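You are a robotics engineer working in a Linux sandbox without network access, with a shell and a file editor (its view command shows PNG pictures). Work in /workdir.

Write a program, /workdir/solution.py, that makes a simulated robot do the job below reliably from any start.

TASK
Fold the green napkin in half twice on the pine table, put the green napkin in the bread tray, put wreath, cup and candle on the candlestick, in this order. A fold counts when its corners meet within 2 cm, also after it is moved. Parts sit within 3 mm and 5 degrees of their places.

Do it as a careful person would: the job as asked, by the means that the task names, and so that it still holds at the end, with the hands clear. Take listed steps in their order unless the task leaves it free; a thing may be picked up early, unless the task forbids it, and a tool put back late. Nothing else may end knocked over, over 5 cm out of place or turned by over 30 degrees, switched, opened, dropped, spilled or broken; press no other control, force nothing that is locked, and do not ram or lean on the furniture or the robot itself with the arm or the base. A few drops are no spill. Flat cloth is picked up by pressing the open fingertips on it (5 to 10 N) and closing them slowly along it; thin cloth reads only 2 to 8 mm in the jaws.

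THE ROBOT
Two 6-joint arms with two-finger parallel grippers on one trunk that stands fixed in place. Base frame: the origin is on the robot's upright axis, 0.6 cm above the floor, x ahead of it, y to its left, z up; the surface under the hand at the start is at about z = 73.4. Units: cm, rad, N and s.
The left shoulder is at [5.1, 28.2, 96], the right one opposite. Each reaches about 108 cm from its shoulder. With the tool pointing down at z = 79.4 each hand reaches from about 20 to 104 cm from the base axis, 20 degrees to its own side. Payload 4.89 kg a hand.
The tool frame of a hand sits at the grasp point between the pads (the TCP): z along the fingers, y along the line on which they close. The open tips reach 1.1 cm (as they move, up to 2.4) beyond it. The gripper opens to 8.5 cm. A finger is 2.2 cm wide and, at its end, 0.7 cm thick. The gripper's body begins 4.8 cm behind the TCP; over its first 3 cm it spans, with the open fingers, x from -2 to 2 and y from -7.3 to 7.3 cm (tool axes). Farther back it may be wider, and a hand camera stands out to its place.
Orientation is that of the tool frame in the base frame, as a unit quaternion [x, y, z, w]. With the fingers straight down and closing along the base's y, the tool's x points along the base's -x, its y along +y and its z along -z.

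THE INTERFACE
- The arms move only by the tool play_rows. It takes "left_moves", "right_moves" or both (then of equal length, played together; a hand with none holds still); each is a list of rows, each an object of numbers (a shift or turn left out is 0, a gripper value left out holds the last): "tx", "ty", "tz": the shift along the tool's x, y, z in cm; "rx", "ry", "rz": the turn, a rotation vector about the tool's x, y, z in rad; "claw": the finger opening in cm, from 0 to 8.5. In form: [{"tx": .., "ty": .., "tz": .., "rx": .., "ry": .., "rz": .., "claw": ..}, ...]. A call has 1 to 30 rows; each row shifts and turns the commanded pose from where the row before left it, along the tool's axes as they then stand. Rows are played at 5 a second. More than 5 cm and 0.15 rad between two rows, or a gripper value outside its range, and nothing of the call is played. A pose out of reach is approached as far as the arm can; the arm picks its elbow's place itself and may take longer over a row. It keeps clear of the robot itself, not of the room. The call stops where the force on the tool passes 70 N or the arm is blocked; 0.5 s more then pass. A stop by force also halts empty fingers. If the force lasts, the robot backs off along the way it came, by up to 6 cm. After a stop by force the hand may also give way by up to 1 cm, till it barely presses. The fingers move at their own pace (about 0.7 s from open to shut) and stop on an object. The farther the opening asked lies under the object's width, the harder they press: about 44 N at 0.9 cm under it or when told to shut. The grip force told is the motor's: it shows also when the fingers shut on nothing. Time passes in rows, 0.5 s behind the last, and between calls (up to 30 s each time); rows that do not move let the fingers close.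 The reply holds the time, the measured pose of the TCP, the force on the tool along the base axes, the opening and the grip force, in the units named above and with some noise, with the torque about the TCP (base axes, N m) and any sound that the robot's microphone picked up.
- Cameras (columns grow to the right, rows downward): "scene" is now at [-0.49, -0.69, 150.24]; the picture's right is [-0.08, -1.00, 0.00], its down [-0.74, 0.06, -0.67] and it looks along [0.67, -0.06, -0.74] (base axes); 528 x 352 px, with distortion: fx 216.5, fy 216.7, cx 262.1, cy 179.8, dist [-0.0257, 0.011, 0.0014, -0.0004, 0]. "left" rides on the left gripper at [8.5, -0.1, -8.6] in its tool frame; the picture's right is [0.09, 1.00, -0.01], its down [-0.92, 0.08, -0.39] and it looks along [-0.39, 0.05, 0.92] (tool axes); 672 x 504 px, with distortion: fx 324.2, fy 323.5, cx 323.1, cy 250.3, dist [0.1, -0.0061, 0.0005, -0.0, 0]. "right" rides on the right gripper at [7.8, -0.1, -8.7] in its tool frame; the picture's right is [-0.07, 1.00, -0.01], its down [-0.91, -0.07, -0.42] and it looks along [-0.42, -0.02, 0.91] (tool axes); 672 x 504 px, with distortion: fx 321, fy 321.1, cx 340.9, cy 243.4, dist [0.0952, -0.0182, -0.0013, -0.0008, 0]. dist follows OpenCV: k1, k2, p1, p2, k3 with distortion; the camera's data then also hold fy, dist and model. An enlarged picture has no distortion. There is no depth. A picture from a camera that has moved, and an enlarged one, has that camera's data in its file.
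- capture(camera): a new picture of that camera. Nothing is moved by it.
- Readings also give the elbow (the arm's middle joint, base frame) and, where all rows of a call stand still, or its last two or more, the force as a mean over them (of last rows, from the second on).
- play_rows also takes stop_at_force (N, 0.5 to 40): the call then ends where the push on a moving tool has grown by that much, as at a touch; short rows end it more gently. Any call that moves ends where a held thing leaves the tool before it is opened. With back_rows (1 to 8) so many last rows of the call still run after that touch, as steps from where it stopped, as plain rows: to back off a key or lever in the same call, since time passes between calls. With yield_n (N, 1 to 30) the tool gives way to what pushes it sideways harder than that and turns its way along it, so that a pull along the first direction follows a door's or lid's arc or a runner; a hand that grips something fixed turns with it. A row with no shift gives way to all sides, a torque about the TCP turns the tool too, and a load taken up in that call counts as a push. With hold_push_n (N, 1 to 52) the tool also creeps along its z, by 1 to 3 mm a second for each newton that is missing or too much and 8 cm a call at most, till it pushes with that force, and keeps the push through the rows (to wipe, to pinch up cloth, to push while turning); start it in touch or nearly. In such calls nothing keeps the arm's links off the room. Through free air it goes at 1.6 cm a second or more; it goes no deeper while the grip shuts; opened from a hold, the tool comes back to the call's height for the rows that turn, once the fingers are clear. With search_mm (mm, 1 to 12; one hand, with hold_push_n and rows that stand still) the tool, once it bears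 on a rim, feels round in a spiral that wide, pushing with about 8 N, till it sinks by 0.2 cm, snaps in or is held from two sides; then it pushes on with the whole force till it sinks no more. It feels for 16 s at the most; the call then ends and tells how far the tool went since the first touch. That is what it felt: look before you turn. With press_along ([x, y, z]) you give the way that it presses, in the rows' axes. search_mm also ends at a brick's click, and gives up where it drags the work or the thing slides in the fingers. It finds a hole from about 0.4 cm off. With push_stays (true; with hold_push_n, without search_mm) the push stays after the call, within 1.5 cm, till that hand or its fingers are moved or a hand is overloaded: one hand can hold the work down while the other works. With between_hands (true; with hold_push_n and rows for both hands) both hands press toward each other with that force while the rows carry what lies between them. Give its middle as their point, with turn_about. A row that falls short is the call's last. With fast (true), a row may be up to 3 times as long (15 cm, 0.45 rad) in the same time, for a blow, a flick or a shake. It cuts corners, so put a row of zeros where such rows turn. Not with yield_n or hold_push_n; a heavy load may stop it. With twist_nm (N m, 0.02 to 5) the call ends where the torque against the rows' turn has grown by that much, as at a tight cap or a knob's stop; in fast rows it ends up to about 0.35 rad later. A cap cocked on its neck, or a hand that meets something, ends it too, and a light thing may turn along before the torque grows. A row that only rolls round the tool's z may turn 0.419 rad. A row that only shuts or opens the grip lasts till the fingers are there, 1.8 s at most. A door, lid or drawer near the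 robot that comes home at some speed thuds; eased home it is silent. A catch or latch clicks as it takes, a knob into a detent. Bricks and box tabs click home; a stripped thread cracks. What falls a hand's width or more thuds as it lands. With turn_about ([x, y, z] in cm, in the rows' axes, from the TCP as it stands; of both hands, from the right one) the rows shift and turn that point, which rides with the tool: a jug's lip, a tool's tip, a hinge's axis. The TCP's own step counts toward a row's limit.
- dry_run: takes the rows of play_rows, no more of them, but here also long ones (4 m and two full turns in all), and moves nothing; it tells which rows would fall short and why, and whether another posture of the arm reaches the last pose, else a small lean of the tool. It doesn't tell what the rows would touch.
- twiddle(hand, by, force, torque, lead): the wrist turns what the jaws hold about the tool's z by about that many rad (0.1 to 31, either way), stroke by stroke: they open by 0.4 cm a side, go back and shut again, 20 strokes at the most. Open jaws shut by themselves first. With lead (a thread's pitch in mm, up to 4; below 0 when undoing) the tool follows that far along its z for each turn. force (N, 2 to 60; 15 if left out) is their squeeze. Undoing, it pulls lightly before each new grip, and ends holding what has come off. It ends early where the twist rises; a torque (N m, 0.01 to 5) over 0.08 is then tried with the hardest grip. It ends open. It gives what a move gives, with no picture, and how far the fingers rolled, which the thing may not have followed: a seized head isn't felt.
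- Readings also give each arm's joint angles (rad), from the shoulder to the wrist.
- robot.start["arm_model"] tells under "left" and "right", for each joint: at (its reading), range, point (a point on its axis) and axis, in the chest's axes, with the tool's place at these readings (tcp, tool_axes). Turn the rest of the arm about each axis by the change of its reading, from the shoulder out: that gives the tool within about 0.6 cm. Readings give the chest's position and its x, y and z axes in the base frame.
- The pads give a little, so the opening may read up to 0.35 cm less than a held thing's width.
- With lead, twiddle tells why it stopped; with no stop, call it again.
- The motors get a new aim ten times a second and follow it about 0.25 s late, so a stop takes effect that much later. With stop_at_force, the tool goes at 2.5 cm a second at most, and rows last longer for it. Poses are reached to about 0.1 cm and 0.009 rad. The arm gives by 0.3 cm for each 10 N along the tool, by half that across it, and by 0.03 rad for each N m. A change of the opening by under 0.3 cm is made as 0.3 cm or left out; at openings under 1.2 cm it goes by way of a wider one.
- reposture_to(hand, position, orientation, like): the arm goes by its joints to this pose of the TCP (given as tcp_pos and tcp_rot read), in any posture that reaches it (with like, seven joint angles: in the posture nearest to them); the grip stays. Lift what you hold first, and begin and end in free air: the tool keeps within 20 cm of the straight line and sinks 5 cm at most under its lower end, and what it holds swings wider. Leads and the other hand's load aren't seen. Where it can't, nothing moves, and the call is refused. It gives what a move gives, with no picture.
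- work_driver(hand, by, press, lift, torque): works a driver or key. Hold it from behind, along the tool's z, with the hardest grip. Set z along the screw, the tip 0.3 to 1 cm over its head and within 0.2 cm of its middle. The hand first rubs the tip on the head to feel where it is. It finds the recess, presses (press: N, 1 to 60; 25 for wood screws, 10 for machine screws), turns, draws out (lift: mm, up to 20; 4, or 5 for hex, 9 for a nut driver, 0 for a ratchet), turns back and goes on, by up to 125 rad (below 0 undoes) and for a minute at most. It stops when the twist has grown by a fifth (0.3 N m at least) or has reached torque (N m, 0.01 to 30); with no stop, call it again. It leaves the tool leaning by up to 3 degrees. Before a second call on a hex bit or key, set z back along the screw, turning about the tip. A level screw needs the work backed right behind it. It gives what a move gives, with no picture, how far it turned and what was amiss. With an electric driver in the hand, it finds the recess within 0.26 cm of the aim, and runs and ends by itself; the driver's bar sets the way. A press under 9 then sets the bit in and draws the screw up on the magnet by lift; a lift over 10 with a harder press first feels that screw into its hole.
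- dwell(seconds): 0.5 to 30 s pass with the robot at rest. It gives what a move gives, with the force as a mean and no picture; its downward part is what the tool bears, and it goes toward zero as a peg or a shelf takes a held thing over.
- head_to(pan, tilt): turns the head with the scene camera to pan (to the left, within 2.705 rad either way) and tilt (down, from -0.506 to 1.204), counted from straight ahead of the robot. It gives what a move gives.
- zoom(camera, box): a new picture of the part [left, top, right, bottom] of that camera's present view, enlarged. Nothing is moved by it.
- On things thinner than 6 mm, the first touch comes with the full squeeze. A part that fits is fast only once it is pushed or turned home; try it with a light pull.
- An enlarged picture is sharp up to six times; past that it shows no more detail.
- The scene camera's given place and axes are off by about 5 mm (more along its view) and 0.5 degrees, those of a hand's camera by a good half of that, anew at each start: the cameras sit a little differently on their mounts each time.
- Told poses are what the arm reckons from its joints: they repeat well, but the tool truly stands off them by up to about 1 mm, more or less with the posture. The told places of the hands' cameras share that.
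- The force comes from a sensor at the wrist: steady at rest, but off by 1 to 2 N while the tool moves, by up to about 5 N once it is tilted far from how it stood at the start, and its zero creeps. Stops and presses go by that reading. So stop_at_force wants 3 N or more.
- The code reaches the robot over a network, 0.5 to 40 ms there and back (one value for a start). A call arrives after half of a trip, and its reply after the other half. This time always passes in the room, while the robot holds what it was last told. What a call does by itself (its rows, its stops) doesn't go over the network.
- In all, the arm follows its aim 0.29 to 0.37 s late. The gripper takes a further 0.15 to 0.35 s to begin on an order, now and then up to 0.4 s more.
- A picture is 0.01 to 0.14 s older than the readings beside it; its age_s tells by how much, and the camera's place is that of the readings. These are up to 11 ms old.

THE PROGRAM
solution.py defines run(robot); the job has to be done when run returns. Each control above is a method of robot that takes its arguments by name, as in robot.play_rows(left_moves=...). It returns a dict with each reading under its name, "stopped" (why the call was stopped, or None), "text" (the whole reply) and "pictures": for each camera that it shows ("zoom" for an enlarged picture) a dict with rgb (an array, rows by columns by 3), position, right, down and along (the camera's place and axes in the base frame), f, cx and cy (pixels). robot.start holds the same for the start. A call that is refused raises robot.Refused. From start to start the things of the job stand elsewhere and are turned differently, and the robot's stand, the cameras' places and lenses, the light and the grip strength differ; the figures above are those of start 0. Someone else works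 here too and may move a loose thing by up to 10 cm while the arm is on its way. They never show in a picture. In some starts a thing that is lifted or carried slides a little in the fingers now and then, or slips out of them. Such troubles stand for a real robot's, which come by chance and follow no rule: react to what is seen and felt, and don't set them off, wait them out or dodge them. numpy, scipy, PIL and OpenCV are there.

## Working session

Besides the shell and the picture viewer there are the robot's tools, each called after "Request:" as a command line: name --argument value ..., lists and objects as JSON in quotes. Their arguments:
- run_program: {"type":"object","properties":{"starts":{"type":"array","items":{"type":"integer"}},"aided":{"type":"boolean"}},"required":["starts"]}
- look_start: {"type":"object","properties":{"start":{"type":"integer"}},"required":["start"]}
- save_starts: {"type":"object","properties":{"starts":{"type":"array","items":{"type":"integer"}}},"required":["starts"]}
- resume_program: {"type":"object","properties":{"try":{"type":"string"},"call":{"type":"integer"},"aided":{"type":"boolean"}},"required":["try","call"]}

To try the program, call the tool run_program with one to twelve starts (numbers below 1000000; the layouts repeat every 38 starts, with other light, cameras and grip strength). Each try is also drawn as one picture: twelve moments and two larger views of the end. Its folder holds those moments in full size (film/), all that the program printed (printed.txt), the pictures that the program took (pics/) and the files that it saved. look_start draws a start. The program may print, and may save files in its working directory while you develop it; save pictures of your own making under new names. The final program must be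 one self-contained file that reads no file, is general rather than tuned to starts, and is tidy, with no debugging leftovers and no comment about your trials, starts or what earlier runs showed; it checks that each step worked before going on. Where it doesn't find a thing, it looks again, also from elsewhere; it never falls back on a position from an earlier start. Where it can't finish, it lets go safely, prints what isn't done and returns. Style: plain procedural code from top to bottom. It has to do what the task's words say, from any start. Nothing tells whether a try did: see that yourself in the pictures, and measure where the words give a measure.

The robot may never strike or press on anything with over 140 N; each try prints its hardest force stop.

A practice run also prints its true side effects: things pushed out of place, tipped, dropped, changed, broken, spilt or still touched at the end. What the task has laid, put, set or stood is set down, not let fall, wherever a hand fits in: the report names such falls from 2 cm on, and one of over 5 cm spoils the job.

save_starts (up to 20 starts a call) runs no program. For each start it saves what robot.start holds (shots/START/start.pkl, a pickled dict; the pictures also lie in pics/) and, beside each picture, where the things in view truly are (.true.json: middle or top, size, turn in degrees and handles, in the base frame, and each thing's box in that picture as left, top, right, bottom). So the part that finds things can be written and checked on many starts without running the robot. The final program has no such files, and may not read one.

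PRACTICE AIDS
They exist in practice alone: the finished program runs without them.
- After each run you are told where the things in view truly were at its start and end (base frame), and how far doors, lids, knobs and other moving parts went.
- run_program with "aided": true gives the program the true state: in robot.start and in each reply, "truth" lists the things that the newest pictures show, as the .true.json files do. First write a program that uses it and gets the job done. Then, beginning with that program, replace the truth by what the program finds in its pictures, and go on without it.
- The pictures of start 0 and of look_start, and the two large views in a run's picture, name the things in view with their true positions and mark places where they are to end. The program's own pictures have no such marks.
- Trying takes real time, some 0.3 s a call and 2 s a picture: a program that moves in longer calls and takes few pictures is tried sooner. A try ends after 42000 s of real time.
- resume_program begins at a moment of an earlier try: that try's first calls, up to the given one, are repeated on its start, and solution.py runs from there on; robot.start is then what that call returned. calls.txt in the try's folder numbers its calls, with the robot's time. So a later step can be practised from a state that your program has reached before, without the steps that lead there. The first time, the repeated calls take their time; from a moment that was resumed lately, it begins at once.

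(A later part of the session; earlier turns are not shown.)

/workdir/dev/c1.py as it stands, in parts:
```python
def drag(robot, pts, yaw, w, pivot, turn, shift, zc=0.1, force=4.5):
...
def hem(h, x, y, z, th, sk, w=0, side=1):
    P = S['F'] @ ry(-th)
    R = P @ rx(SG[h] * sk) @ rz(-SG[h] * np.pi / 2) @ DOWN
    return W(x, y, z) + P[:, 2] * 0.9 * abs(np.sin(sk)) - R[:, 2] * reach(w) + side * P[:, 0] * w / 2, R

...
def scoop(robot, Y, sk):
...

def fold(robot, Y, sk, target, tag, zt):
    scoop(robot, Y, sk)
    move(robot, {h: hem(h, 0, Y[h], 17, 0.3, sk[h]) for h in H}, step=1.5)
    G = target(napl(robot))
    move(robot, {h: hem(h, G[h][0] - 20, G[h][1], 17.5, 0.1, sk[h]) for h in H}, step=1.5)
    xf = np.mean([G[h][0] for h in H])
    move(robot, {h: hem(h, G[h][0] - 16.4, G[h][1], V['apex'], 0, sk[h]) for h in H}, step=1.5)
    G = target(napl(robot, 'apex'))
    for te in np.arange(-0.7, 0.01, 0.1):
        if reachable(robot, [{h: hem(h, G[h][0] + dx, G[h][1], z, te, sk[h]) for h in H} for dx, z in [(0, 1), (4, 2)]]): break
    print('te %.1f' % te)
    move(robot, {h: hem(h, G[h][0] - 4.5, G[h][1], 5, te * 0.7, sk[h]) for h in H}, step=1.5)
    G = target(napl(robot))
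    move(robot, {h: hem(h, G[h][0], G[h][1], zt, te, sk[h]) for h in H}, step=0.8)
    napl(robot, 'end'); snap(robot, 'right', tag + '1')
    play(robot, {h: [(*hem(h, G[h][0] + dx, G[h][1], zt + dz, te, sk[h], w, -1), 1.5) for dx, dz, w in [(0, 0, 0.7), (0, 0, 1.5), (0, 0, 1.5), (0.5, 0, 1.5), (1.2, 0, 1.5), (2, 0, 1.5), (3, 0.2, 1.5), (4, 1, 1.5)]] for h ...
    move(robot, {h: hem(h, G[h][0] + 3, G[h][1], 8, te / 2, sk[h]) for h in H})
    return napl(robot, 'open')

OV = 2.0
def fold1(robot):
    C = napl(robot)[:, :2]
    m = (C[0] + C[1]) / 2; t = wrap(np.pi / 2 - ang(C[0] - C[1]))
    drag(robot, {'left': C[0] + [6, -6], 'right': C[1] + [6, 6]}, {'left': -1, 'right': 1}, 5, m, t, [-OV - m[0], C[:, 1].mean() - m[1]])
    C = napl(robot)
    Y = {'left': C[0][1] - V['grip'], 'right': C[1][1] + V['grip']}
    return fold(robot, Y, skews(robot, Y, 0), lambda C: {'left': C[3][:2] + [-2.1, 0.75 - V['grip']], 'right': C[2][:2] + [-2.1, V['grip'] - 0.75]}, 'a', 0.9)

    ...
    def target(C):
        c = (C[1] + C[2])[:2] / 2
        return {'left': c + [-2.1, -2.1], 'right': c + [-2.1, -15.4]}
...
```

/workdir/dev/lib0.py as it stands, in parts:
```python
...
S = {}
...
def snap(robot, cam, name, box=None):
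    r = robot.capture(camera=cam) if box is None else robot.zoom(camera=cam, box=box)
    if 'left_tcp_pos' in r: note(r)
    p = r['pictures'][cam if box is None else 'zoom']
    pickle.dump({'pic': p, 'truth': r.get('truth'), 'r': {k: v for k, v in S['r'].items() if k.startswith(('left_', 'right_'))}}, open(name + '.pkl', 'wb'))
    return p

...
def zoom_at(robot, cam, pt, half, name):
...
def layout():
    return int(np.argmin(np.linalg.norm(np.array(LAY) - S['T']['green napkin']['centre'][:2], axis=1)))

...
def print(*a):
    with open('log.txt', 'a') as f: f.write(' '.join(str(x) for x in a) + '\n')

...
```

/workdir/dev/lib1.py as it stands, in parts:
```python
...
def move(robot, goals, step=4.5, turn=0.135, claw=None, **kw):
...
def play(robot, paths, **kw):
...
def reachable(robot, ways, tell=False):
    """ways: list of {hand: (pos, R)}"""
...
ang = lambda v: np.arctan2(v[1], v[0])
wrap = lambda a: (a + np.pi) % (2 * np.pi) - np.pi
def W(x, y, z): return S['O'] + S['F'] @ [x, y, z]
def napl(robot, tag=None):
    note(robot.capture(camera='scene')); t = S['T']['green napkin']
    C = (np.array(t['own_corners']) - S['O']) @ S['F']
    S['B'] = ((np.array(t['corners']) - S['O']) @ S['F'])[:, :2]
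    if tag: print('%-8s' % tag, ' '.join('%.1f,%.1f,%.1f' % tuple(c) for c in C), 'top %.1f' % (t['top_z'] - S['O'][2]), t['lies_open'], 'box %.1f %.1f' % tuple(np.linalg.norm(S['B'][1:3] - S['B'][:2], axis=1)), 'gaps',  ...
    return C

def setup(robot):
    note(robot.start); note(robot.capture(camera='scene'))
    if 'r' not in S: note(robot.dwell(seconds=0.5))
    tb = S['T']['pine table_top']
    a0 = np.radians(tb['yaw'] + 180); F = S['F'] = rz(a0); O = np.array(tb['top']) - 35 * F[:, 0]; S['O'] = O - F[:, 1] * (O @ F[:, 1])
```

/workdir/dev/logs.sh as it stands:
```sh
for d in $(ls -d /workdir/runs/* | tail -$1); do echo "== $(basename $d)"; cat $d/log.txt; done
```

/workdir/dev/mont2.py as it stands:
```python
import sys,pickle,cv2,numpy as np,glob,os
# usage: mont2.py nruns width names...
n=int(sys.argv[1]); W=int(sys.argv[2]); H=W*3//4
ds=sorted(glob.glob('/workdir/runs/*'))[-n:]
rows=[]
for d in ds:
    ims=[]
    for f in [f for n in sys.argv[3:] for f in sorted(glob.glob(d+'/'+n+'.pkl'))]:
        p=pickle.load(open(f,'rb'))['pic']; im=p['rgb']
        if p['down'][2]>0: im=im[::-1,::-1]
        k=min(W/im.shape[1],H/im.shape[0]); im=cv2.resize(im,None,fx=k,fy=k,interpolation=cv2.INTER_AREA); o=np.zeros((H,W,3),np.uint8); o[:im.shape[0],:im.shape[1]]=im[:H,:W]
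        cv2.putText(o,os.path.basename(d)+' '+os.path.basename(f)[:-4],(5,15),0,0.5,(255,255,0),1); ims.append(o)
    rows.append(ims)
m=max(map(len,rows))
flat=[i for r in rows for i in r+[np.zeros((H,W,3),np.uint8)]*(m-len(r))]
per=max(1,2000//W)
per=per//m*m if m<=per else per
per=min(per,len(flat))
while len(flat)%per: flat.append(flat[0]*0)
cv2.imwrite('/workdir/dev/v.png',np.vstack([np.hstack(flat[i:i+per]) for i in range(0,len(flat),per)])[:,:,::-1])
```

View /workdir/dev/v.png

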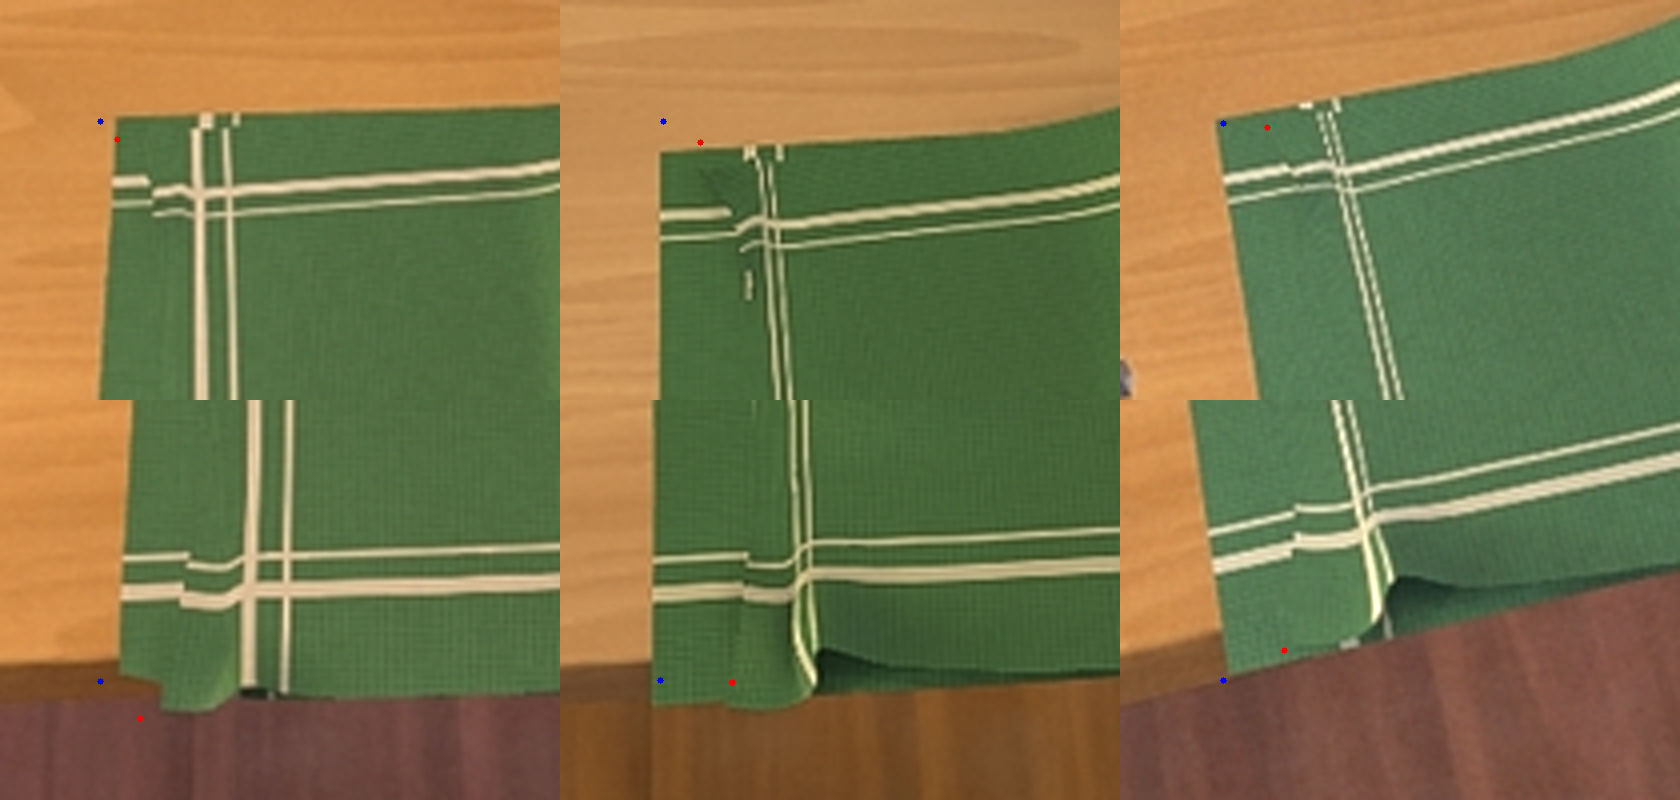

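```bash
cd /workdir/dev; python3 - <<'EOF'
import pickle,cv2,numpy as np
ims=[]
for d,n in [('014_start10','a1'),('014_start2','a0'),('015_start10','a1'),('015_start19','a1')]:
    p=pickle.load(open(f'../runs/{d}/{n}.pkl','rb'))['pic']; im=p['rgb'][::-1,::-1]
    ims.append(cv2.resize(im[80:350,90:530],None,fx=2,fy=2,interpolation=cv2.INTER_CUBIC))
cv2.imwrite('v.png',np.clip(np.vstack([np.hstack(ims[:2]),np.hstack(ims[2:])])[:,:,::-1]*1.3,0,255).astype(np.uint8))
EOF
```

```text
(no output)
```

View /workdir/dev/v.png

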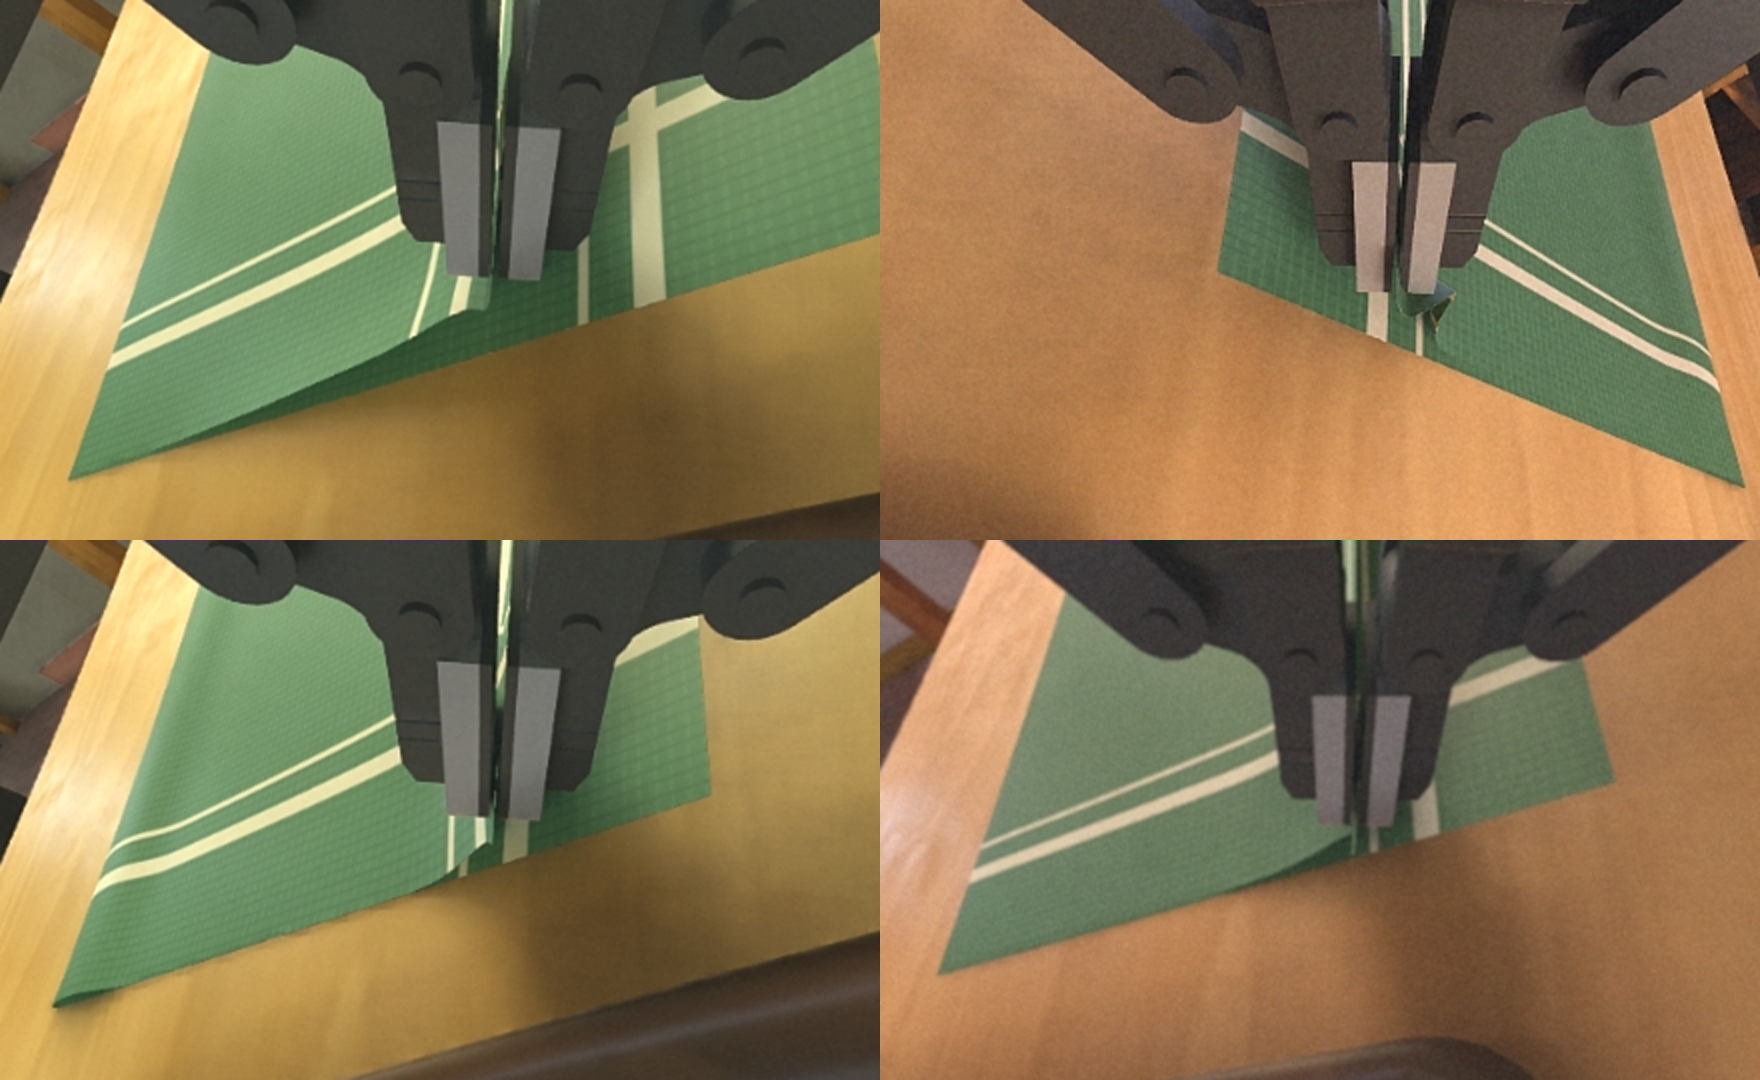

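```bash
cd /workdir/dev; cat > e13.py <<'EOF'

V = {}
def run(robot):
    setup(robot)
    C = napl(robot)[:, :2]
    m = (C[0] + C[1]) / 2; t = wrap(np.pi / 2 - ang(C[0] - C[1]))
    drag(robot, {'left': C[0] + [6, -6], 'right': C[1] + [6, 6]}, {'left': -1, 'right': 1}, 5, m, t, [-OV - m[0], C[:, 1].mean() - m[1]])
    C = napl(robot)
    Y = {'left': C[0][1] - 2, 'right': C[1][1] + 2}; sk = {h: 0 for h in H}
    scoop(robot, Y, sk)
    for i, (A, bulge) in enumerate([(17, 1.0), (18, 0), (18, 0.5), (18, 1.0), (19, 0.5), (19, 1.0), (20, 0.7), (20, 1.2), (14, 1.0)]):
        move(robot, {h: hem(h, 14, Y[h] + SG[h] * 0.5, 16, 0.0, 0) for h in H}, step=2.5)
        move(robot, {h: hem(h, 0, Y[h] + SG[h] * 0.5, 17, 0.3, 0) for h in H}, step=2)
        C = napl(robot)
        G = {'left': C[3][:2] + [-2.1, -1.4], 'right': C[2][:2] + [-2.1, 1.4]}; x0 = C[2:, 0].copy()
        move(robot, {h: hem(h, G[h][0] - 17.5, G[h][1], A, 0, 0) for h in H}, step=1.5)
        if i in (0, 6): snap(robot, 'right', 'a%d' % i, [150, 60, 530, 330])
        def pt(f):
            a = f * np.pi / 2
            return -17.5 + 17.5 * (f + bulge * (np.sin(a) - f)), 0.9 + (A - 0.9) * (1 - f + bulge * (np.cos(a) - 1 + f))
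        for part in (np.linspace(0, 0.5, 10)[1:], np.linspace(0.5, 1, 12)[1:]):
            play(robot, {h: [(*hem(h, G[h][0] + pt(f)[0], G[h][1], pt(f)[1], -0.7 * f, 0), None) for f in part] for h in H})
            C = napl(robot)
            print(A, bulge, 'moved', (C[2:, 0] - x0).round(1), 'box', np.ptp(S['B'][:, 0]).round(1), 'err', (C[:2, 0] - C[[3, 2], 0]).round(1), 'hem', (C[0, 1] - C[1, 1]).round(1))
        snap(robot, 'right', 'b%d' % i, [120, 110, 560, 440])
    move(robot, {h: hem(h, 10, Y[h] - SG[h] * 3, 30, 0.0, 0) for h in H}, step=2.5)
    zoom_at(robot, 'scene', W(10, 0, 22), 16, 'c')
EOF
cat lib0.py lib1.py c1.py e13.py > ../solution.py
```

```text
(no output)
```

Request:
run_program --starts '[10]' --aided true

```text
start 10: the program ran to its end; ended at 124 s after 99 calls; force stops 0; side effects: table napkin is still touched; picture: runs/016_start10/film.png
truly, at the start (base frame, cm): green napkin middle [63.7, 0.3, 74.1], its own corners [[43.5, 20.0, 74.1], [43.9, -19.9, 74.1], [83.9, -19.5, 74.1], [83.5, 20.5, 74.1]], 100% lying open; pine table top [71.1, -51.1, 74.1], turned -180.0 degrees; bread tray top [65.4, -37.8, 74.7], turned -85.0 degrees; brass candlestick middle [85.3, 33.8, 78.7], turned -99.0 degrees; leaf wreath middle [57.7, 35.7, 74.8], turned -79.0 degrees; drip cup middle [53.8, 23.9, 74.8], turned -99.0 degrees; red candle middle [45.7, 30.3, 75.3], turned 59.0 degrees; candle rest middle [45.9, 31.2, 74.6], turned -73.0 degrees; bread tray middle [65.4, -37.8, 75.3], turned -85.0 degrees
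truly, at the end (base frame, cm): green napkin middle [48.8, 0.0, 88.0], its own corners [[46.0, 16.8, 105.8], [46.1, -16.0, 106.0], [56.7, -20.3, 74.1], [56.9, 19.4, 74.1]], 29% lying open; pine table top [71.1, -51.1, 74.1], turned -180.0 degrees; bread tray top [65.4, -37.8, 74.7], turned -85.0 degrees; brass candlestick middle [85.3, 33.8, 78.7], turned -99.0 degrees; leaf wreath middle [57.7, 35.7, 74.8], turned -79.0 degrees; drip cup middle [53.8, 23.9, 74.8], turned -99.0 degrees; red candle middle [45.7, 30.3, 75.3], turned 59.0 degrees; candle rest middle [45.9, 31.2, 74.6], turned -73.0 degrees; bread tray middle [65.4, -37.8, 75.3], turned -85.0 degrees
```

```bash
cd /workdir/dev; sh logs.sh 1; python3 mont2.py 1 500 'a*' 'b*' 'c*'
```

```text
== 016_start10
closed   -1.0,19.7,2.1 -0.8,-19.0,1.8 38.3,-19.6,0.0 38.1,20.4,0.0 top 2.1 1.0 box 39.1 40.0 gaps 0.15 0.15
17 1.0 moved [-0.2  0.1] box 18.4 err [-6.7 -6.5] hem 39.9
17 1.0 moved [-0.2  0.1] box 18.4 err [-1.  -0.8] hem 40.0
18 0 moved [-0.2 -0.2] box 20.0 err [-10.2 -10.1] hem 40.1
18 0 moved [-0.2 -0.2] box 18.5 err [-0.8 -0.8] hem 40.0
18 0.5 moved [ 0.  -0.1] box 18.6 err [-8.3 -8.5] hem 40.0
18 0.5 moved [ 0.  -0.1] box 18.6 err [-0.9 -0.9] hem 40.0
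18 1.0 moved [0. 0.] box 18.3 err [-6.7 -6.5] hem 40.1
18 1.0 moved [-0.1  0. ] box 16.9 err [-0.9 -0.8] hem 40.1
19 0.5 moved [-0.1 -0.1] box 18.3 err [-8.3 -8.4] hem 40.0
19 0.5 moved [-0.1 -0.1] box 18.4 err [-0.9 -0.8] hem 40.0
19 1.0 moved [ 0.  -0.1] box 17.0 err [-6.6 -6.6] hem 40.1
19 1.0 moved [ 0.  -0.1] box 17.0 err [-1.  -0.9] hem 40.2
20 0.7 moved [ 0.  -0.5] box 17.6 err [-7.3 -7.7] hem 40.1
20 0.7 moved [ 0.  -0.5] box 17.6 err [-0.5 -1. ] hem 40.1
20 1.2 moved [ 0.1 -0.4] box 16.9 err [-5.5 -6. ] hem 39.9
20 1.2 moved [ 0.1 -0.4] box 17.5 err [-0.7 -1.1] hem 40.1
14 1.0 moved [0. 0.] box 17.3 err [-6.7 -6.6] hem 40.1
14 1.0 moved [0. 0.] box 17.3 err [-1. -1.] hem 40.0
```

View /workdir/dev/v.png

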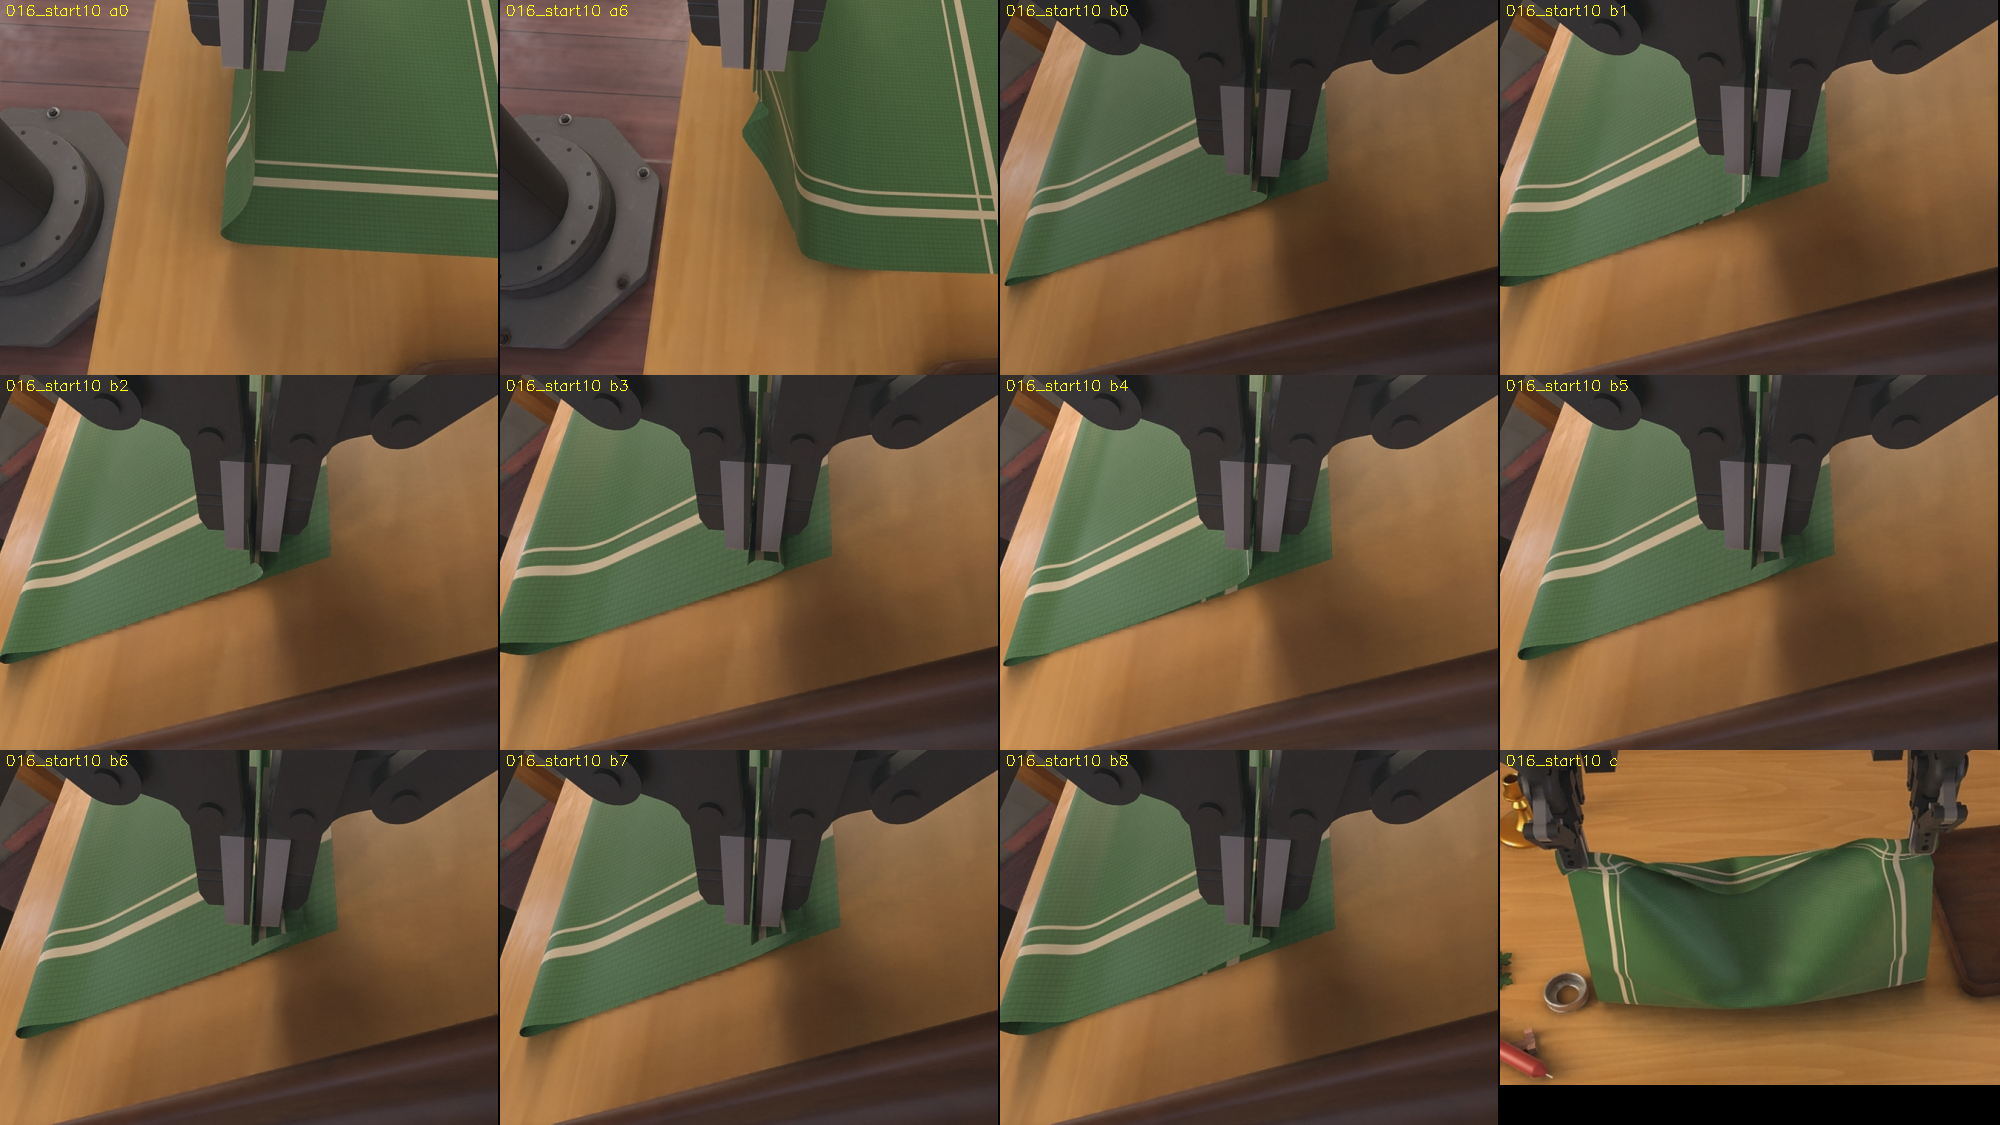

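```bash
cd /workdir/dev; python3 - <<'EOF'
s=open('c1.py').read()
a=s.index('def fold(robot'); b=s.index('OV = 2.0')
s=s[:a]+'''def fold(robot, Y, sk, target, tag, zt):
    scoop(robot, Y, sk)
    move(robot, {h: hem(h, 0, Y[h] + SG[h] * V['spread'], 16, 0.3, sk[h]) for h in H}, step=1.5)
    C0 = napl(robot); G = target(C0); A = V['apex']; bulge = V['bulge']; zt = V['zt']
    for te in np.arange(V['te'], 0.01, 0.1):
        if reachable(robot, [{h: hem(h, G[h][0] + dx, G[h][1], z, te, sk[h]) for h in H} for dx, z in [(0, 1), (4, 2)]]): break
    move(robot, {h: hem(h, G[h][0] - 17.5, G[h][1], A, 0, sk[h]) for h in H}, step=1.5)
    def pt(f):
        a = f * np.pi / 2
        return -17.5 + 17.5 * (f + bulge * (np.sin(a) - f)), zt + (A - zt) * (1 - f + bulge * (np.cos(a) - 1 + f))
    play(robot, {h: [(*hem(h, G[h][0] + pt(f)[0], G[h][1], pt(f)[1], te * min(1, 1.5 * f), sk[h]), None) for f in np.linspace(0, 1, 21)[1:]] for h in H})
    C = napl(robot, 'end'); snap(robot, 'right', tag + '1', [120, 110, 560, 440])
    print('te %.1f' % te, 'moved', (C - C0)[2, :2].round(1))
    w = V['w']
    play(robot, {h: [(*hem(h, G[h][0] + dx, G[h][1], zt + dz, te, sk[h], f * w, -1), w) for dx, dz, f in [(0, 0, 0.5), (0, 0, 1), (0, 0, 1), (0, 0, 1), (0.5, 0, 1), (1.2, 0, 1), (2, 0, 1), (3, 0.2, 1), (4, 1, 1)]] for h in H})
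    move(robot, {h: hem(h, G[h][0] + 3, G[h][1], 8, te / 2, sk[h]) for h in H})
    return napl(robot, 'open')

'''+s[b:]
s=s.replace("0.75 - V['grip']","V['spread'] - V['grip']").replace("V['grip'] - 0.75","V['grip'] - V['spread']")
open('c1.py','w').write(s)
EOF
cat > e14.py <<'EOF'

V = dict(apex=15.5, bulge=1.0, grip=2.0, spread=0.4, te=-0.7, zt=1.2, w=1.5)
def run(robot):
    setup(robot)
    v = {10: {}, 4: dict(apex=17, bulge=0.7), 8: dict(zt=2.2), 6: dict(apex=14, te=-0.9, zt=1.8), 14: dict(spread=0), 17: dict(grip=3.0), 25: dict(spread=0.6, w=3, zt=2.2), 19: {}}[layout()]
    V.update(v); print(v)
    C = fold1(robot); print('ERR', (C[:2] - C[[3, 2]])[:, :2].round(1).tolist())
    move(robot, {h: hem(h, C[2][0], C[:, 1].mean() + SG[h] * 30, 14, 0, 0) for h in H})
    zoom_at(robot, 'scene', W(C[2][0] - 8, C[:, 1].mean(), 0), 17, 'b')
EOF
cat lib0.py lib1.py c1.py e14.py > ../solution.py
```

```text
(no output)
```

Request:
run_program --starts '[10,4,8,6,14,17,25,19]' --aided true

```text
start 10: the program ran to its end; ended at 33 s after 28 calls; force stops 0; side effects: none; picture: runs/017_start10/film.png
truly, at the start (base frame, cm): green napkin middle [63.7, 0.3, 74.1], its own corners [[43.5, 20.0, 74.1], [43.9, -19.9, 74.1], [83.9, -19.5, 74.1], [83.5, 20.5, 74.1]], 100% lying open; pine table top [71.1, -51.1, 74.1], turned -180.0 degrees; bread tray top [65.4, -37.8, 74.7], turned -85.0 degrees; brass candlestick middle [85.3, 33.8, 78.7], turned -99.0 degrees; leaf wreath middle [57.7, 35.7, 74.8], turned -79.0 degrees; drip cup middle [53.8, 23.9, 74.8], turned -99.0 degrees; red candle middle [45.7, 30.3, 75.3], turned 59.0 degrees; candle rest middle [45.9, 31.2, 74.6], turned -73.0 degrees; bread tray middle [65.4, -37.8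, 75.3], turned -85.0 degrees
truly, at the end (base frame, cm): green napkin middle [56.4, 0.2, 74.3], its own corners [[65.8, 19.9, 74.1], [65.8, -19.3, 74.1], [64.8, -19.8, 74.1], [64.7, 20.2, 74.1]], 53% lying open; pine table top [71.1, -51.1, 74.1], turned -180.0 degrees; bread tray top [65.4, -37.8, 74.7], turned -85.0 degrees; brass candlestick middle [85.3, 33.8, 78.7], turned -99.0 degrees; leaf wreath middle [57.7, 35.7, 74.8], turned -79.0 degrees; drip cup middle [53.8, 23.9, 74.8], turned -99.0 degrees; red candle middle [45.7, 30.3, 75.3], turned 59.0 degrees; bread tray middle [65.4, -37.8, 75.3], turned -85.0 degrees; candle rest middle [45.9, 31.2, 74.6], turned -73.0 degrees; yellow lead middle [59.2, -64.8, 74.3]; small table lamp middle [79.9, -66.0, 89.1], turned -90.0 degrees; green lead middle [52.9, -69.7, 74.4]

start 4: the program ran to its end; ended at 33 s after 29 calls; force stops 0; side effects: none; picture: runs/017_start4/film.png
truly, at the start (base frame, cm): green napkin middle [62.1, -0.1, 73.4], its own corners [[42.8, 20.6, 73.4], [41.4, -19.4, 73.4], [81.4, -20.8, 73.4], [82.8, 19.2, 73.4]], 100% lying open; pine table top [72.6, -49.8, 73.4], turned -178.0 degrees; bread tray top [61.0, -36.7, 74.0], turned -81.0 degrees; brass candlestick middle [83.7, 31.3, 78.3], turned 24.0 degrees; leaf wreath middle [59.7, 28.1, 74.2], turned 120.0 degrees; drip cup middle [70.2, 39.7, 74.2], turned -25.0 degrees; red candle middle [45.4, 30.3, 74.8], turned 101.0 degrees; candle rest middle [45.3, 30.7, 73.9], turned -79.0 degrees; bread tray middle [61.0, -36.7, 74.7], turned -81.0 degrees
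truly, at the end (base frame, cm): green napkin middle [55.5, -0.3, 73.5], its own corners [[63.0, 19.5, 74.1], [65.1, -19.1, 73.5], [65.9, -20.1, 73.4], [64.5, 19.9, 73.4]], 53% lying open; pine table top [72.6, -49.8, 73.4], turned -178.0 degrees; bread tray top [61.0, -36.7, 74.0], turned -81.0 degrees; brass candlestick middle [83.7, 31.3, 78.3], turned 24.0 degrees; leaf wreath middle [59.7, 28.1, 74.2], turned 120.0 degrees; drip cup middle [70.2, 39.7, 74.2], turned -25.0 degrees; red candle middle [45.4, 30.3, 74.8], turned 101.0 degrees; bread tray middle [61.0, -36.7, 74.7], turned -81.0 degrees; candle rest middle [45.3, 30.7, 73.9], turned -79.0 degrees; small table lamp middle [81.8, -64.4, 88.7], turned -88.0 degrees; yellow lead middle [61.5, -66.8, 73.9]; green lead middle [53.0, -65.8, 73.6]; white lead middle [50.2, -68.3, 73.8]

start 8: the program ran to its end; ended at 33 s after 31 calls; force stops 0; side effects: none; picture: runs/017_start8/film.png
truly, at the start (base frame, cm): green napkin middle [60.2, -3.7, 73.1], its own corners [[40.8, 16.9, 73.1], [39.6, -23.1, 73.1], [79.6, -24.3, 73.1], [80.8, 15.7, 73.1]], 100% lying open; pine table top [63.8, -54.5, 73.1], turned 178.0 degrees; bread tray top [46.1, -41.5, 73.6], turned -92.0 degrees; brass candlestick middle [71.4, 28.1, 77.9], turned 180.0 degrees; leaf wreath middle [52.5, 34.1, 73.8], turned 159.0 degrees; drip cup middle [50.6, 20.5, 73.8], turned -99.0 degrees; red candle middle [36.8, 28.1, 74.5], turned 99.0 degrees; door lever middle [104.5, 56.0, 101.1], turned to -0.0 degrees (shut 0.0, open 40.0); candle rest middle [36.7, 28.5, 73.6], turned -81.0 degrees
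truly, at the end (base frame, cm): green napkin middle [50.8, -3.3, 73.2], its own corners [[61.7, 16.2, 73.2], [60.5, -22.8, 73.1], [58.3, -23.6, 73.1], [59.6, 16.4, 73.1]], 52% lying open; pine table top [63.8, -54.5, 73.1], turned 178.0 degrees; bread tray top [46.1, -41.5, 73.6], turned -92.0 degrees; brass candlestick middle [71.4, 28.1, 77.9], turned 180.0 degrees; leaf wreath middle [52.5, 34.1, 73.8], turned 159.0 degrees; drip cup middle [50.6, 20.5, 73.8], turned -99.0 degrees; red candle middle [36.8, 28.1, 74.5], turned 99.0 degrees; bread tray middle [46.1, -41.5, 74.2], turned -92.0 degrees; candle rest middle [36.7, 28.5, 73.6], turned -81.0 degrees; small table lamp middle [72.1, -69.8, 87.7], turned -92.0 degrees; yellow lead middle [52.5, -71.2, 73.3]; green lead middle [43.3, -69.3, 73.3]
truly, parts that move: door lever turns from 0 (shut) to 40 (open) degrees: -0 at the start, -0 to -0 on the way, -0 at the end

start 6: the program ran to its end; ended at 32 s after 32 calls; force stops 0; side effects: none; picture: runs/017_start6/film.png
truly, at the start (base frame, cm): green napkin middle [60.6, -7.3, 73.0], its own corners [[38.7, 10.6, 73.0], [42.6, -29.2, 73.0], [82.4, -25.3, 73.0], [78.5, 14.6, 73.0]], 100% lying open; pine table top [75.7, -55.2, 73.0], turned -176.0 degrees; bread tray top [57.3, -42.1, 73.6], turned -84.0 degrees; brass candlestick middle [73.0, 27.8, 78.0], turned -36.0 degrees; leaf wreath middle [53.9, 27.6, 73.8], turned -117.0 degrees; drip cup middle [52.2, 18.4, 73.8], turned 0.0 degrees; red candle middle [43.9, 23.0, 74.5], turned 23.0 degrees; candle rest middle [43.6, 23.8, 73.6], turned -67.0 degrees; bread tray middle [57.3, -42.1, 74.2], turned -84.0 degrees
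truly, at the end (base frame, cm): green napkin middle [57.1, -7.2, 73.1], its own corners [[65.6, 13.3, 73.0], [68.7, -25.7, 73.6], [66.8, -26.7, 73.0], [64.1, 13.2, 73.0]], 49% lying open; pine table top [75.7, -55.2, 73.0], turned -176.0 degrees; bread tray top [57.3, -42.1, 73.6], turned -84.0 degrees; brass candlestick middle [73.0, 27.8, 78.0], turned -36.0 degrees; leaf wreath middle [53.9, 27.6, 73.8], turned -117.0 degrees; drip cup middle [52.2, 18.4, 73.8], turned 0.0 degrees; red candle middle [43.9, 23.0, 74.5], turned 23.0 degrees; bread tray middle [57.3, -42.1, 74.2], turned -84.0 degrees; candle rest middle [43.6, 23.8, 73.6], turned -67.0 degrees; small table lamp middle [85.4, -69.5, 89.0], turned -86.0 degrees; yellow lead middle [68.9, -73.2, 73.4]

start 14: the program ran to its end; ended at 35 s after 32 calls; force stops 0; side effects: none; picture: runs/017_start14/film.png
truly, at the start (base frame, cm): green napkin middle [64.3, 5.0, 73.3], its own corners [[43.7, 24.3, 73.3], [45.0, -15.6, 73.3], [84.9, -14.4, 73.3], [83.6, 25.6, 73.3]], 100% lying open; pine table top [74.3, -44.5, 73.3], turned 179.0 degrees; bread tray top [69.8, -31.5, 73.8], turned -99.0 degrees; brass candlestick middle [89.1, 32.9, 77.9], turned -72.0 degrees; leaf wreath middle [59.5, 36.1, 74.0], turned -85.0 degrees; drip cup middle [74.2, 30.2, 74.0], turned -152.0 degrees; red candle middle [47.0, 39.5, 74.6], turned 87.0 degrees; candle rest middle [47.0, 39.8, 73.8], turned -93.0 degrees; bread tray middle [69.8, -31.5, 74.4], turned -99.0 degrees
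truly, at the end (base frame, cm): green napkin middle [52.4, 14.0, 73.6], its own corners [[58.4, 34.2, 75.1], [36.9, 4.9, 69.5], [66.3, -6.8, 73.5], [63.8, 31.8, 73.3]], 57% lying open; pine table top [74.3, -44.5, 73.3], turned 179.0 degrees; bread tray top [66.1, -27.1, 73.8], turned -97.0 degrees; brass candlestick middle [89.1, 32.9, 77.9], turned -72.0 degrees; leaf wreath middle [59.5, 36.1, 74.0], turned -85.0 degrees; drip cup middle [74.2, 30.2, 74.0], turned -152.0 degrees; red candle middle [47.0, 39.5, 74.6], turned 87.0 degrees; bread tray middle [66.1, -27.1, 74.4], turned -97.0 degrees; candle rest middle [47.0, 39.8, 73.8], turned -93.0 degrees

start 17: the program ran to its end; ended at 33 s after 28 calls; force stops 0; side effects: none; picture: runs/017_start17/film.png
truly, at the start (base frame, cm): green napkin middle [62.5, -3.6, 73.3], its own corners [[45.0, 18.6, 73.3], [40.3, -21.1, 73.3], [80.0, -25.8, 73.3], [84.7, 13.9, 73.3]], 100% lying open; pine table top [69.0, -55.2, 73.3], turned 174.0 degrees; bread tray top [54.7, -40.1, 73.9], turned -94.0 degrees; brass candlestick middle [90.5, 23.3, 77.9], turned -46.0 degrees; leaf wreath middle [76.5, 22.8, 74.0], turned 99.0 degrees; drip cup middle [61.7, 25.3, 74.0], turned -22.0 degrees; red candle middle [48.1, 27.9, 74.6], turned 170.0 degrees; candle rest middle [48.2, 28.3, 73.8], turned -100.0 degrees; bread tray middle [54.7, -40.1, 74.5], turned -94.0 degrees
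truly, at the end (base frame, cm): green napkin middle [59.8, -3.6, 73.4], its own corners [[70.6, 15.1, 73.4], [67.0, -24.1, 73.3], [65.8, -24.4, 73.3], [70.4, 15.3, 73.3]], 50% lying open; pine table top [69.0, -55.2, 73.3], turned 174.0 degrees; bread tray top [54.7, -40.1, 73.9], turned -94.0 degrees; brass candlestick middle [90.5, 23.3, 77.9], turned -46.0 degrees; leaf wreath middle [76.5, 22.8, 74.0], turned 99.0 degrees; drip cup middle [61.7, 25.3, 74.0], turned -22.0 degrees; red candle middle [48.1, 27.9, 74.6], turned 170.0 degrees; bread tray middle [54.7, -40.1, 74.5], turned -94.0 degrees; candle rest middle [48.2, 28.3, 73.8], turned -100.0 degrees; small table lamp middle [76.0, -71.0, 88.6], turned -96.0 degrees; green lead middle [47.8, -68.6, 73.6]; yellow lead middle [55.7, -73.5, 73.5]

start 25: the program ran to its end; ended at 33 s after 30 calls; force stops 0; side effects: none; picture: runs/017_start25/film.png
truly, at the start (base frame, cm): green napkin middle [60.9, 0.0, 74.3], its own corners [[40.6, 19.7, 74.3], [41.3, -20.3, 74.3], [81.3, -19.7, 74.3], [80.6, 20.3, 74.3]], 100% lying open; pine table top [67.6, -48.6, 74.3], turned 180.0 degrees; bread tray top [52.1, -35.5, 74.8], turned -98.0 degrees; brass candlestick middle [79.1, 32.4, 79.0], turned 26.0 degrees; leaf wreath middle [53.8, 33.9, 75.0], turned 95.0 degrees; drip cup middle [67.6, 29.0, 75.0], turned 72.0 degrees; red candle middle [38.7, 33.2, 75.6], turned 87.0 degrees; bread tray middle [52.1, -35.5, 75.4], turned -98.0 degrees; candle rest middle [38.9, 34.3, 74.8], turned -132.0 degrees
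truly, at the end (base frame, cm): green napkin middle [52.1, 0.2, 74.4], its own corners [[62.0, 20.2, 74.3], [62.6, -18.6, 74.3], [60.4, -19.9, 74.3], [60.1, 20.1, 74.3]], 52% lying open; pine table top [67.6, -48.6, 74.3], turned 180.0 degrees; bread tray top [52.1, -35.5, 74.8], turned -98.0 degrees; brass candlestick middle [79.1, 32.4, 79.0], turned 26.0 degrees; leaf wreath middle [53.8, 33.9, 75.0], turned 95.0 degrees; drip cup middle [67.6, 29.0, 75.0], turned 72.0 degrees; red candle middle [38.7, 33.2, 75.6], turned 87.0 degrees; bread tray middle [52.1, -35.5, 75.4], turned -98.0 degrees; candle rest middle [38.9, 34.3, 74.8], turned -132.0 degrees; small table lamp middle [76.2, -63.6, 89.4], turned -90.0 degrees; green lead middle [47.4, -61.5, 74.5]; yellow lead middle [55.5, -67.5, 74.5]

start 19: the program ran to its end; ended at 31 s after 30 calls; force stops 0; side effects: none; picture: runs/017_start19/film.png
truly, at the start (base frame, cm): green napkin middle [71.9, -10.3, 73.3], its own corners [[50.6, 8.3, 73.3], [53.4, -31.6, 73.3], [93.3, -28.8, 73.3], [90.5, 11.1, 73.3]], 100% lying open; pine table top [83.1, -60.3, 73.2], turned -180.0 degrees; bread tray top [64.4, -49.1, 73.9], turned -88.0 degrees; brass candlestick middle [93.3, 25.7, 78.1], turned -135.0 degrees; leaf wreath middle [72.6, 26.0, 74.0], turned -111.0 degrees; drip cup middle [73.5, 15.5, 74.0], turned -85.0 degrees; red candle middle [54.1, 23.1, 74.6], turned 71.0 degrees; candle rest middle [54.8, 24.2, 73.8], turned -60.0 degrees; bread tray middle [64.4, -49.1, 74.6], turned -88.0 degrees
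truly, at the end (base frame, cm): green napkin middle [67.8, -9.7, 73.3], its own corners [[77.3, 10.3, 73.3], [78.0, -28.6, 73.3], [76.0, -29.8, 73.3], [75.9, 10.2, 73.3]], 54% lying open; pine table top [83.1, -60.3, 73.2], turned -180.0 degrees; bread tray top [64.4, -49.1, 73.9], turned -88.0 degrees; brass candlestick middle [93.3, 25.7, 78.1], turned -135.0 degrees; leaf wreath middle [72.6, 26.0, 74.0], turned -111.0 degrees; drip cup middle [73.5, 15.5, 74.0], turned -85.0 degrees; red candle middle [54.1, 23.1, 74.6], turned 71.0 degrees; bread tray middle [64.4, -49.1, 74.6], turned -88.0 degrees; candle rest middle [54.8, 24.2, 73.8], turned -60.0 degrees
```

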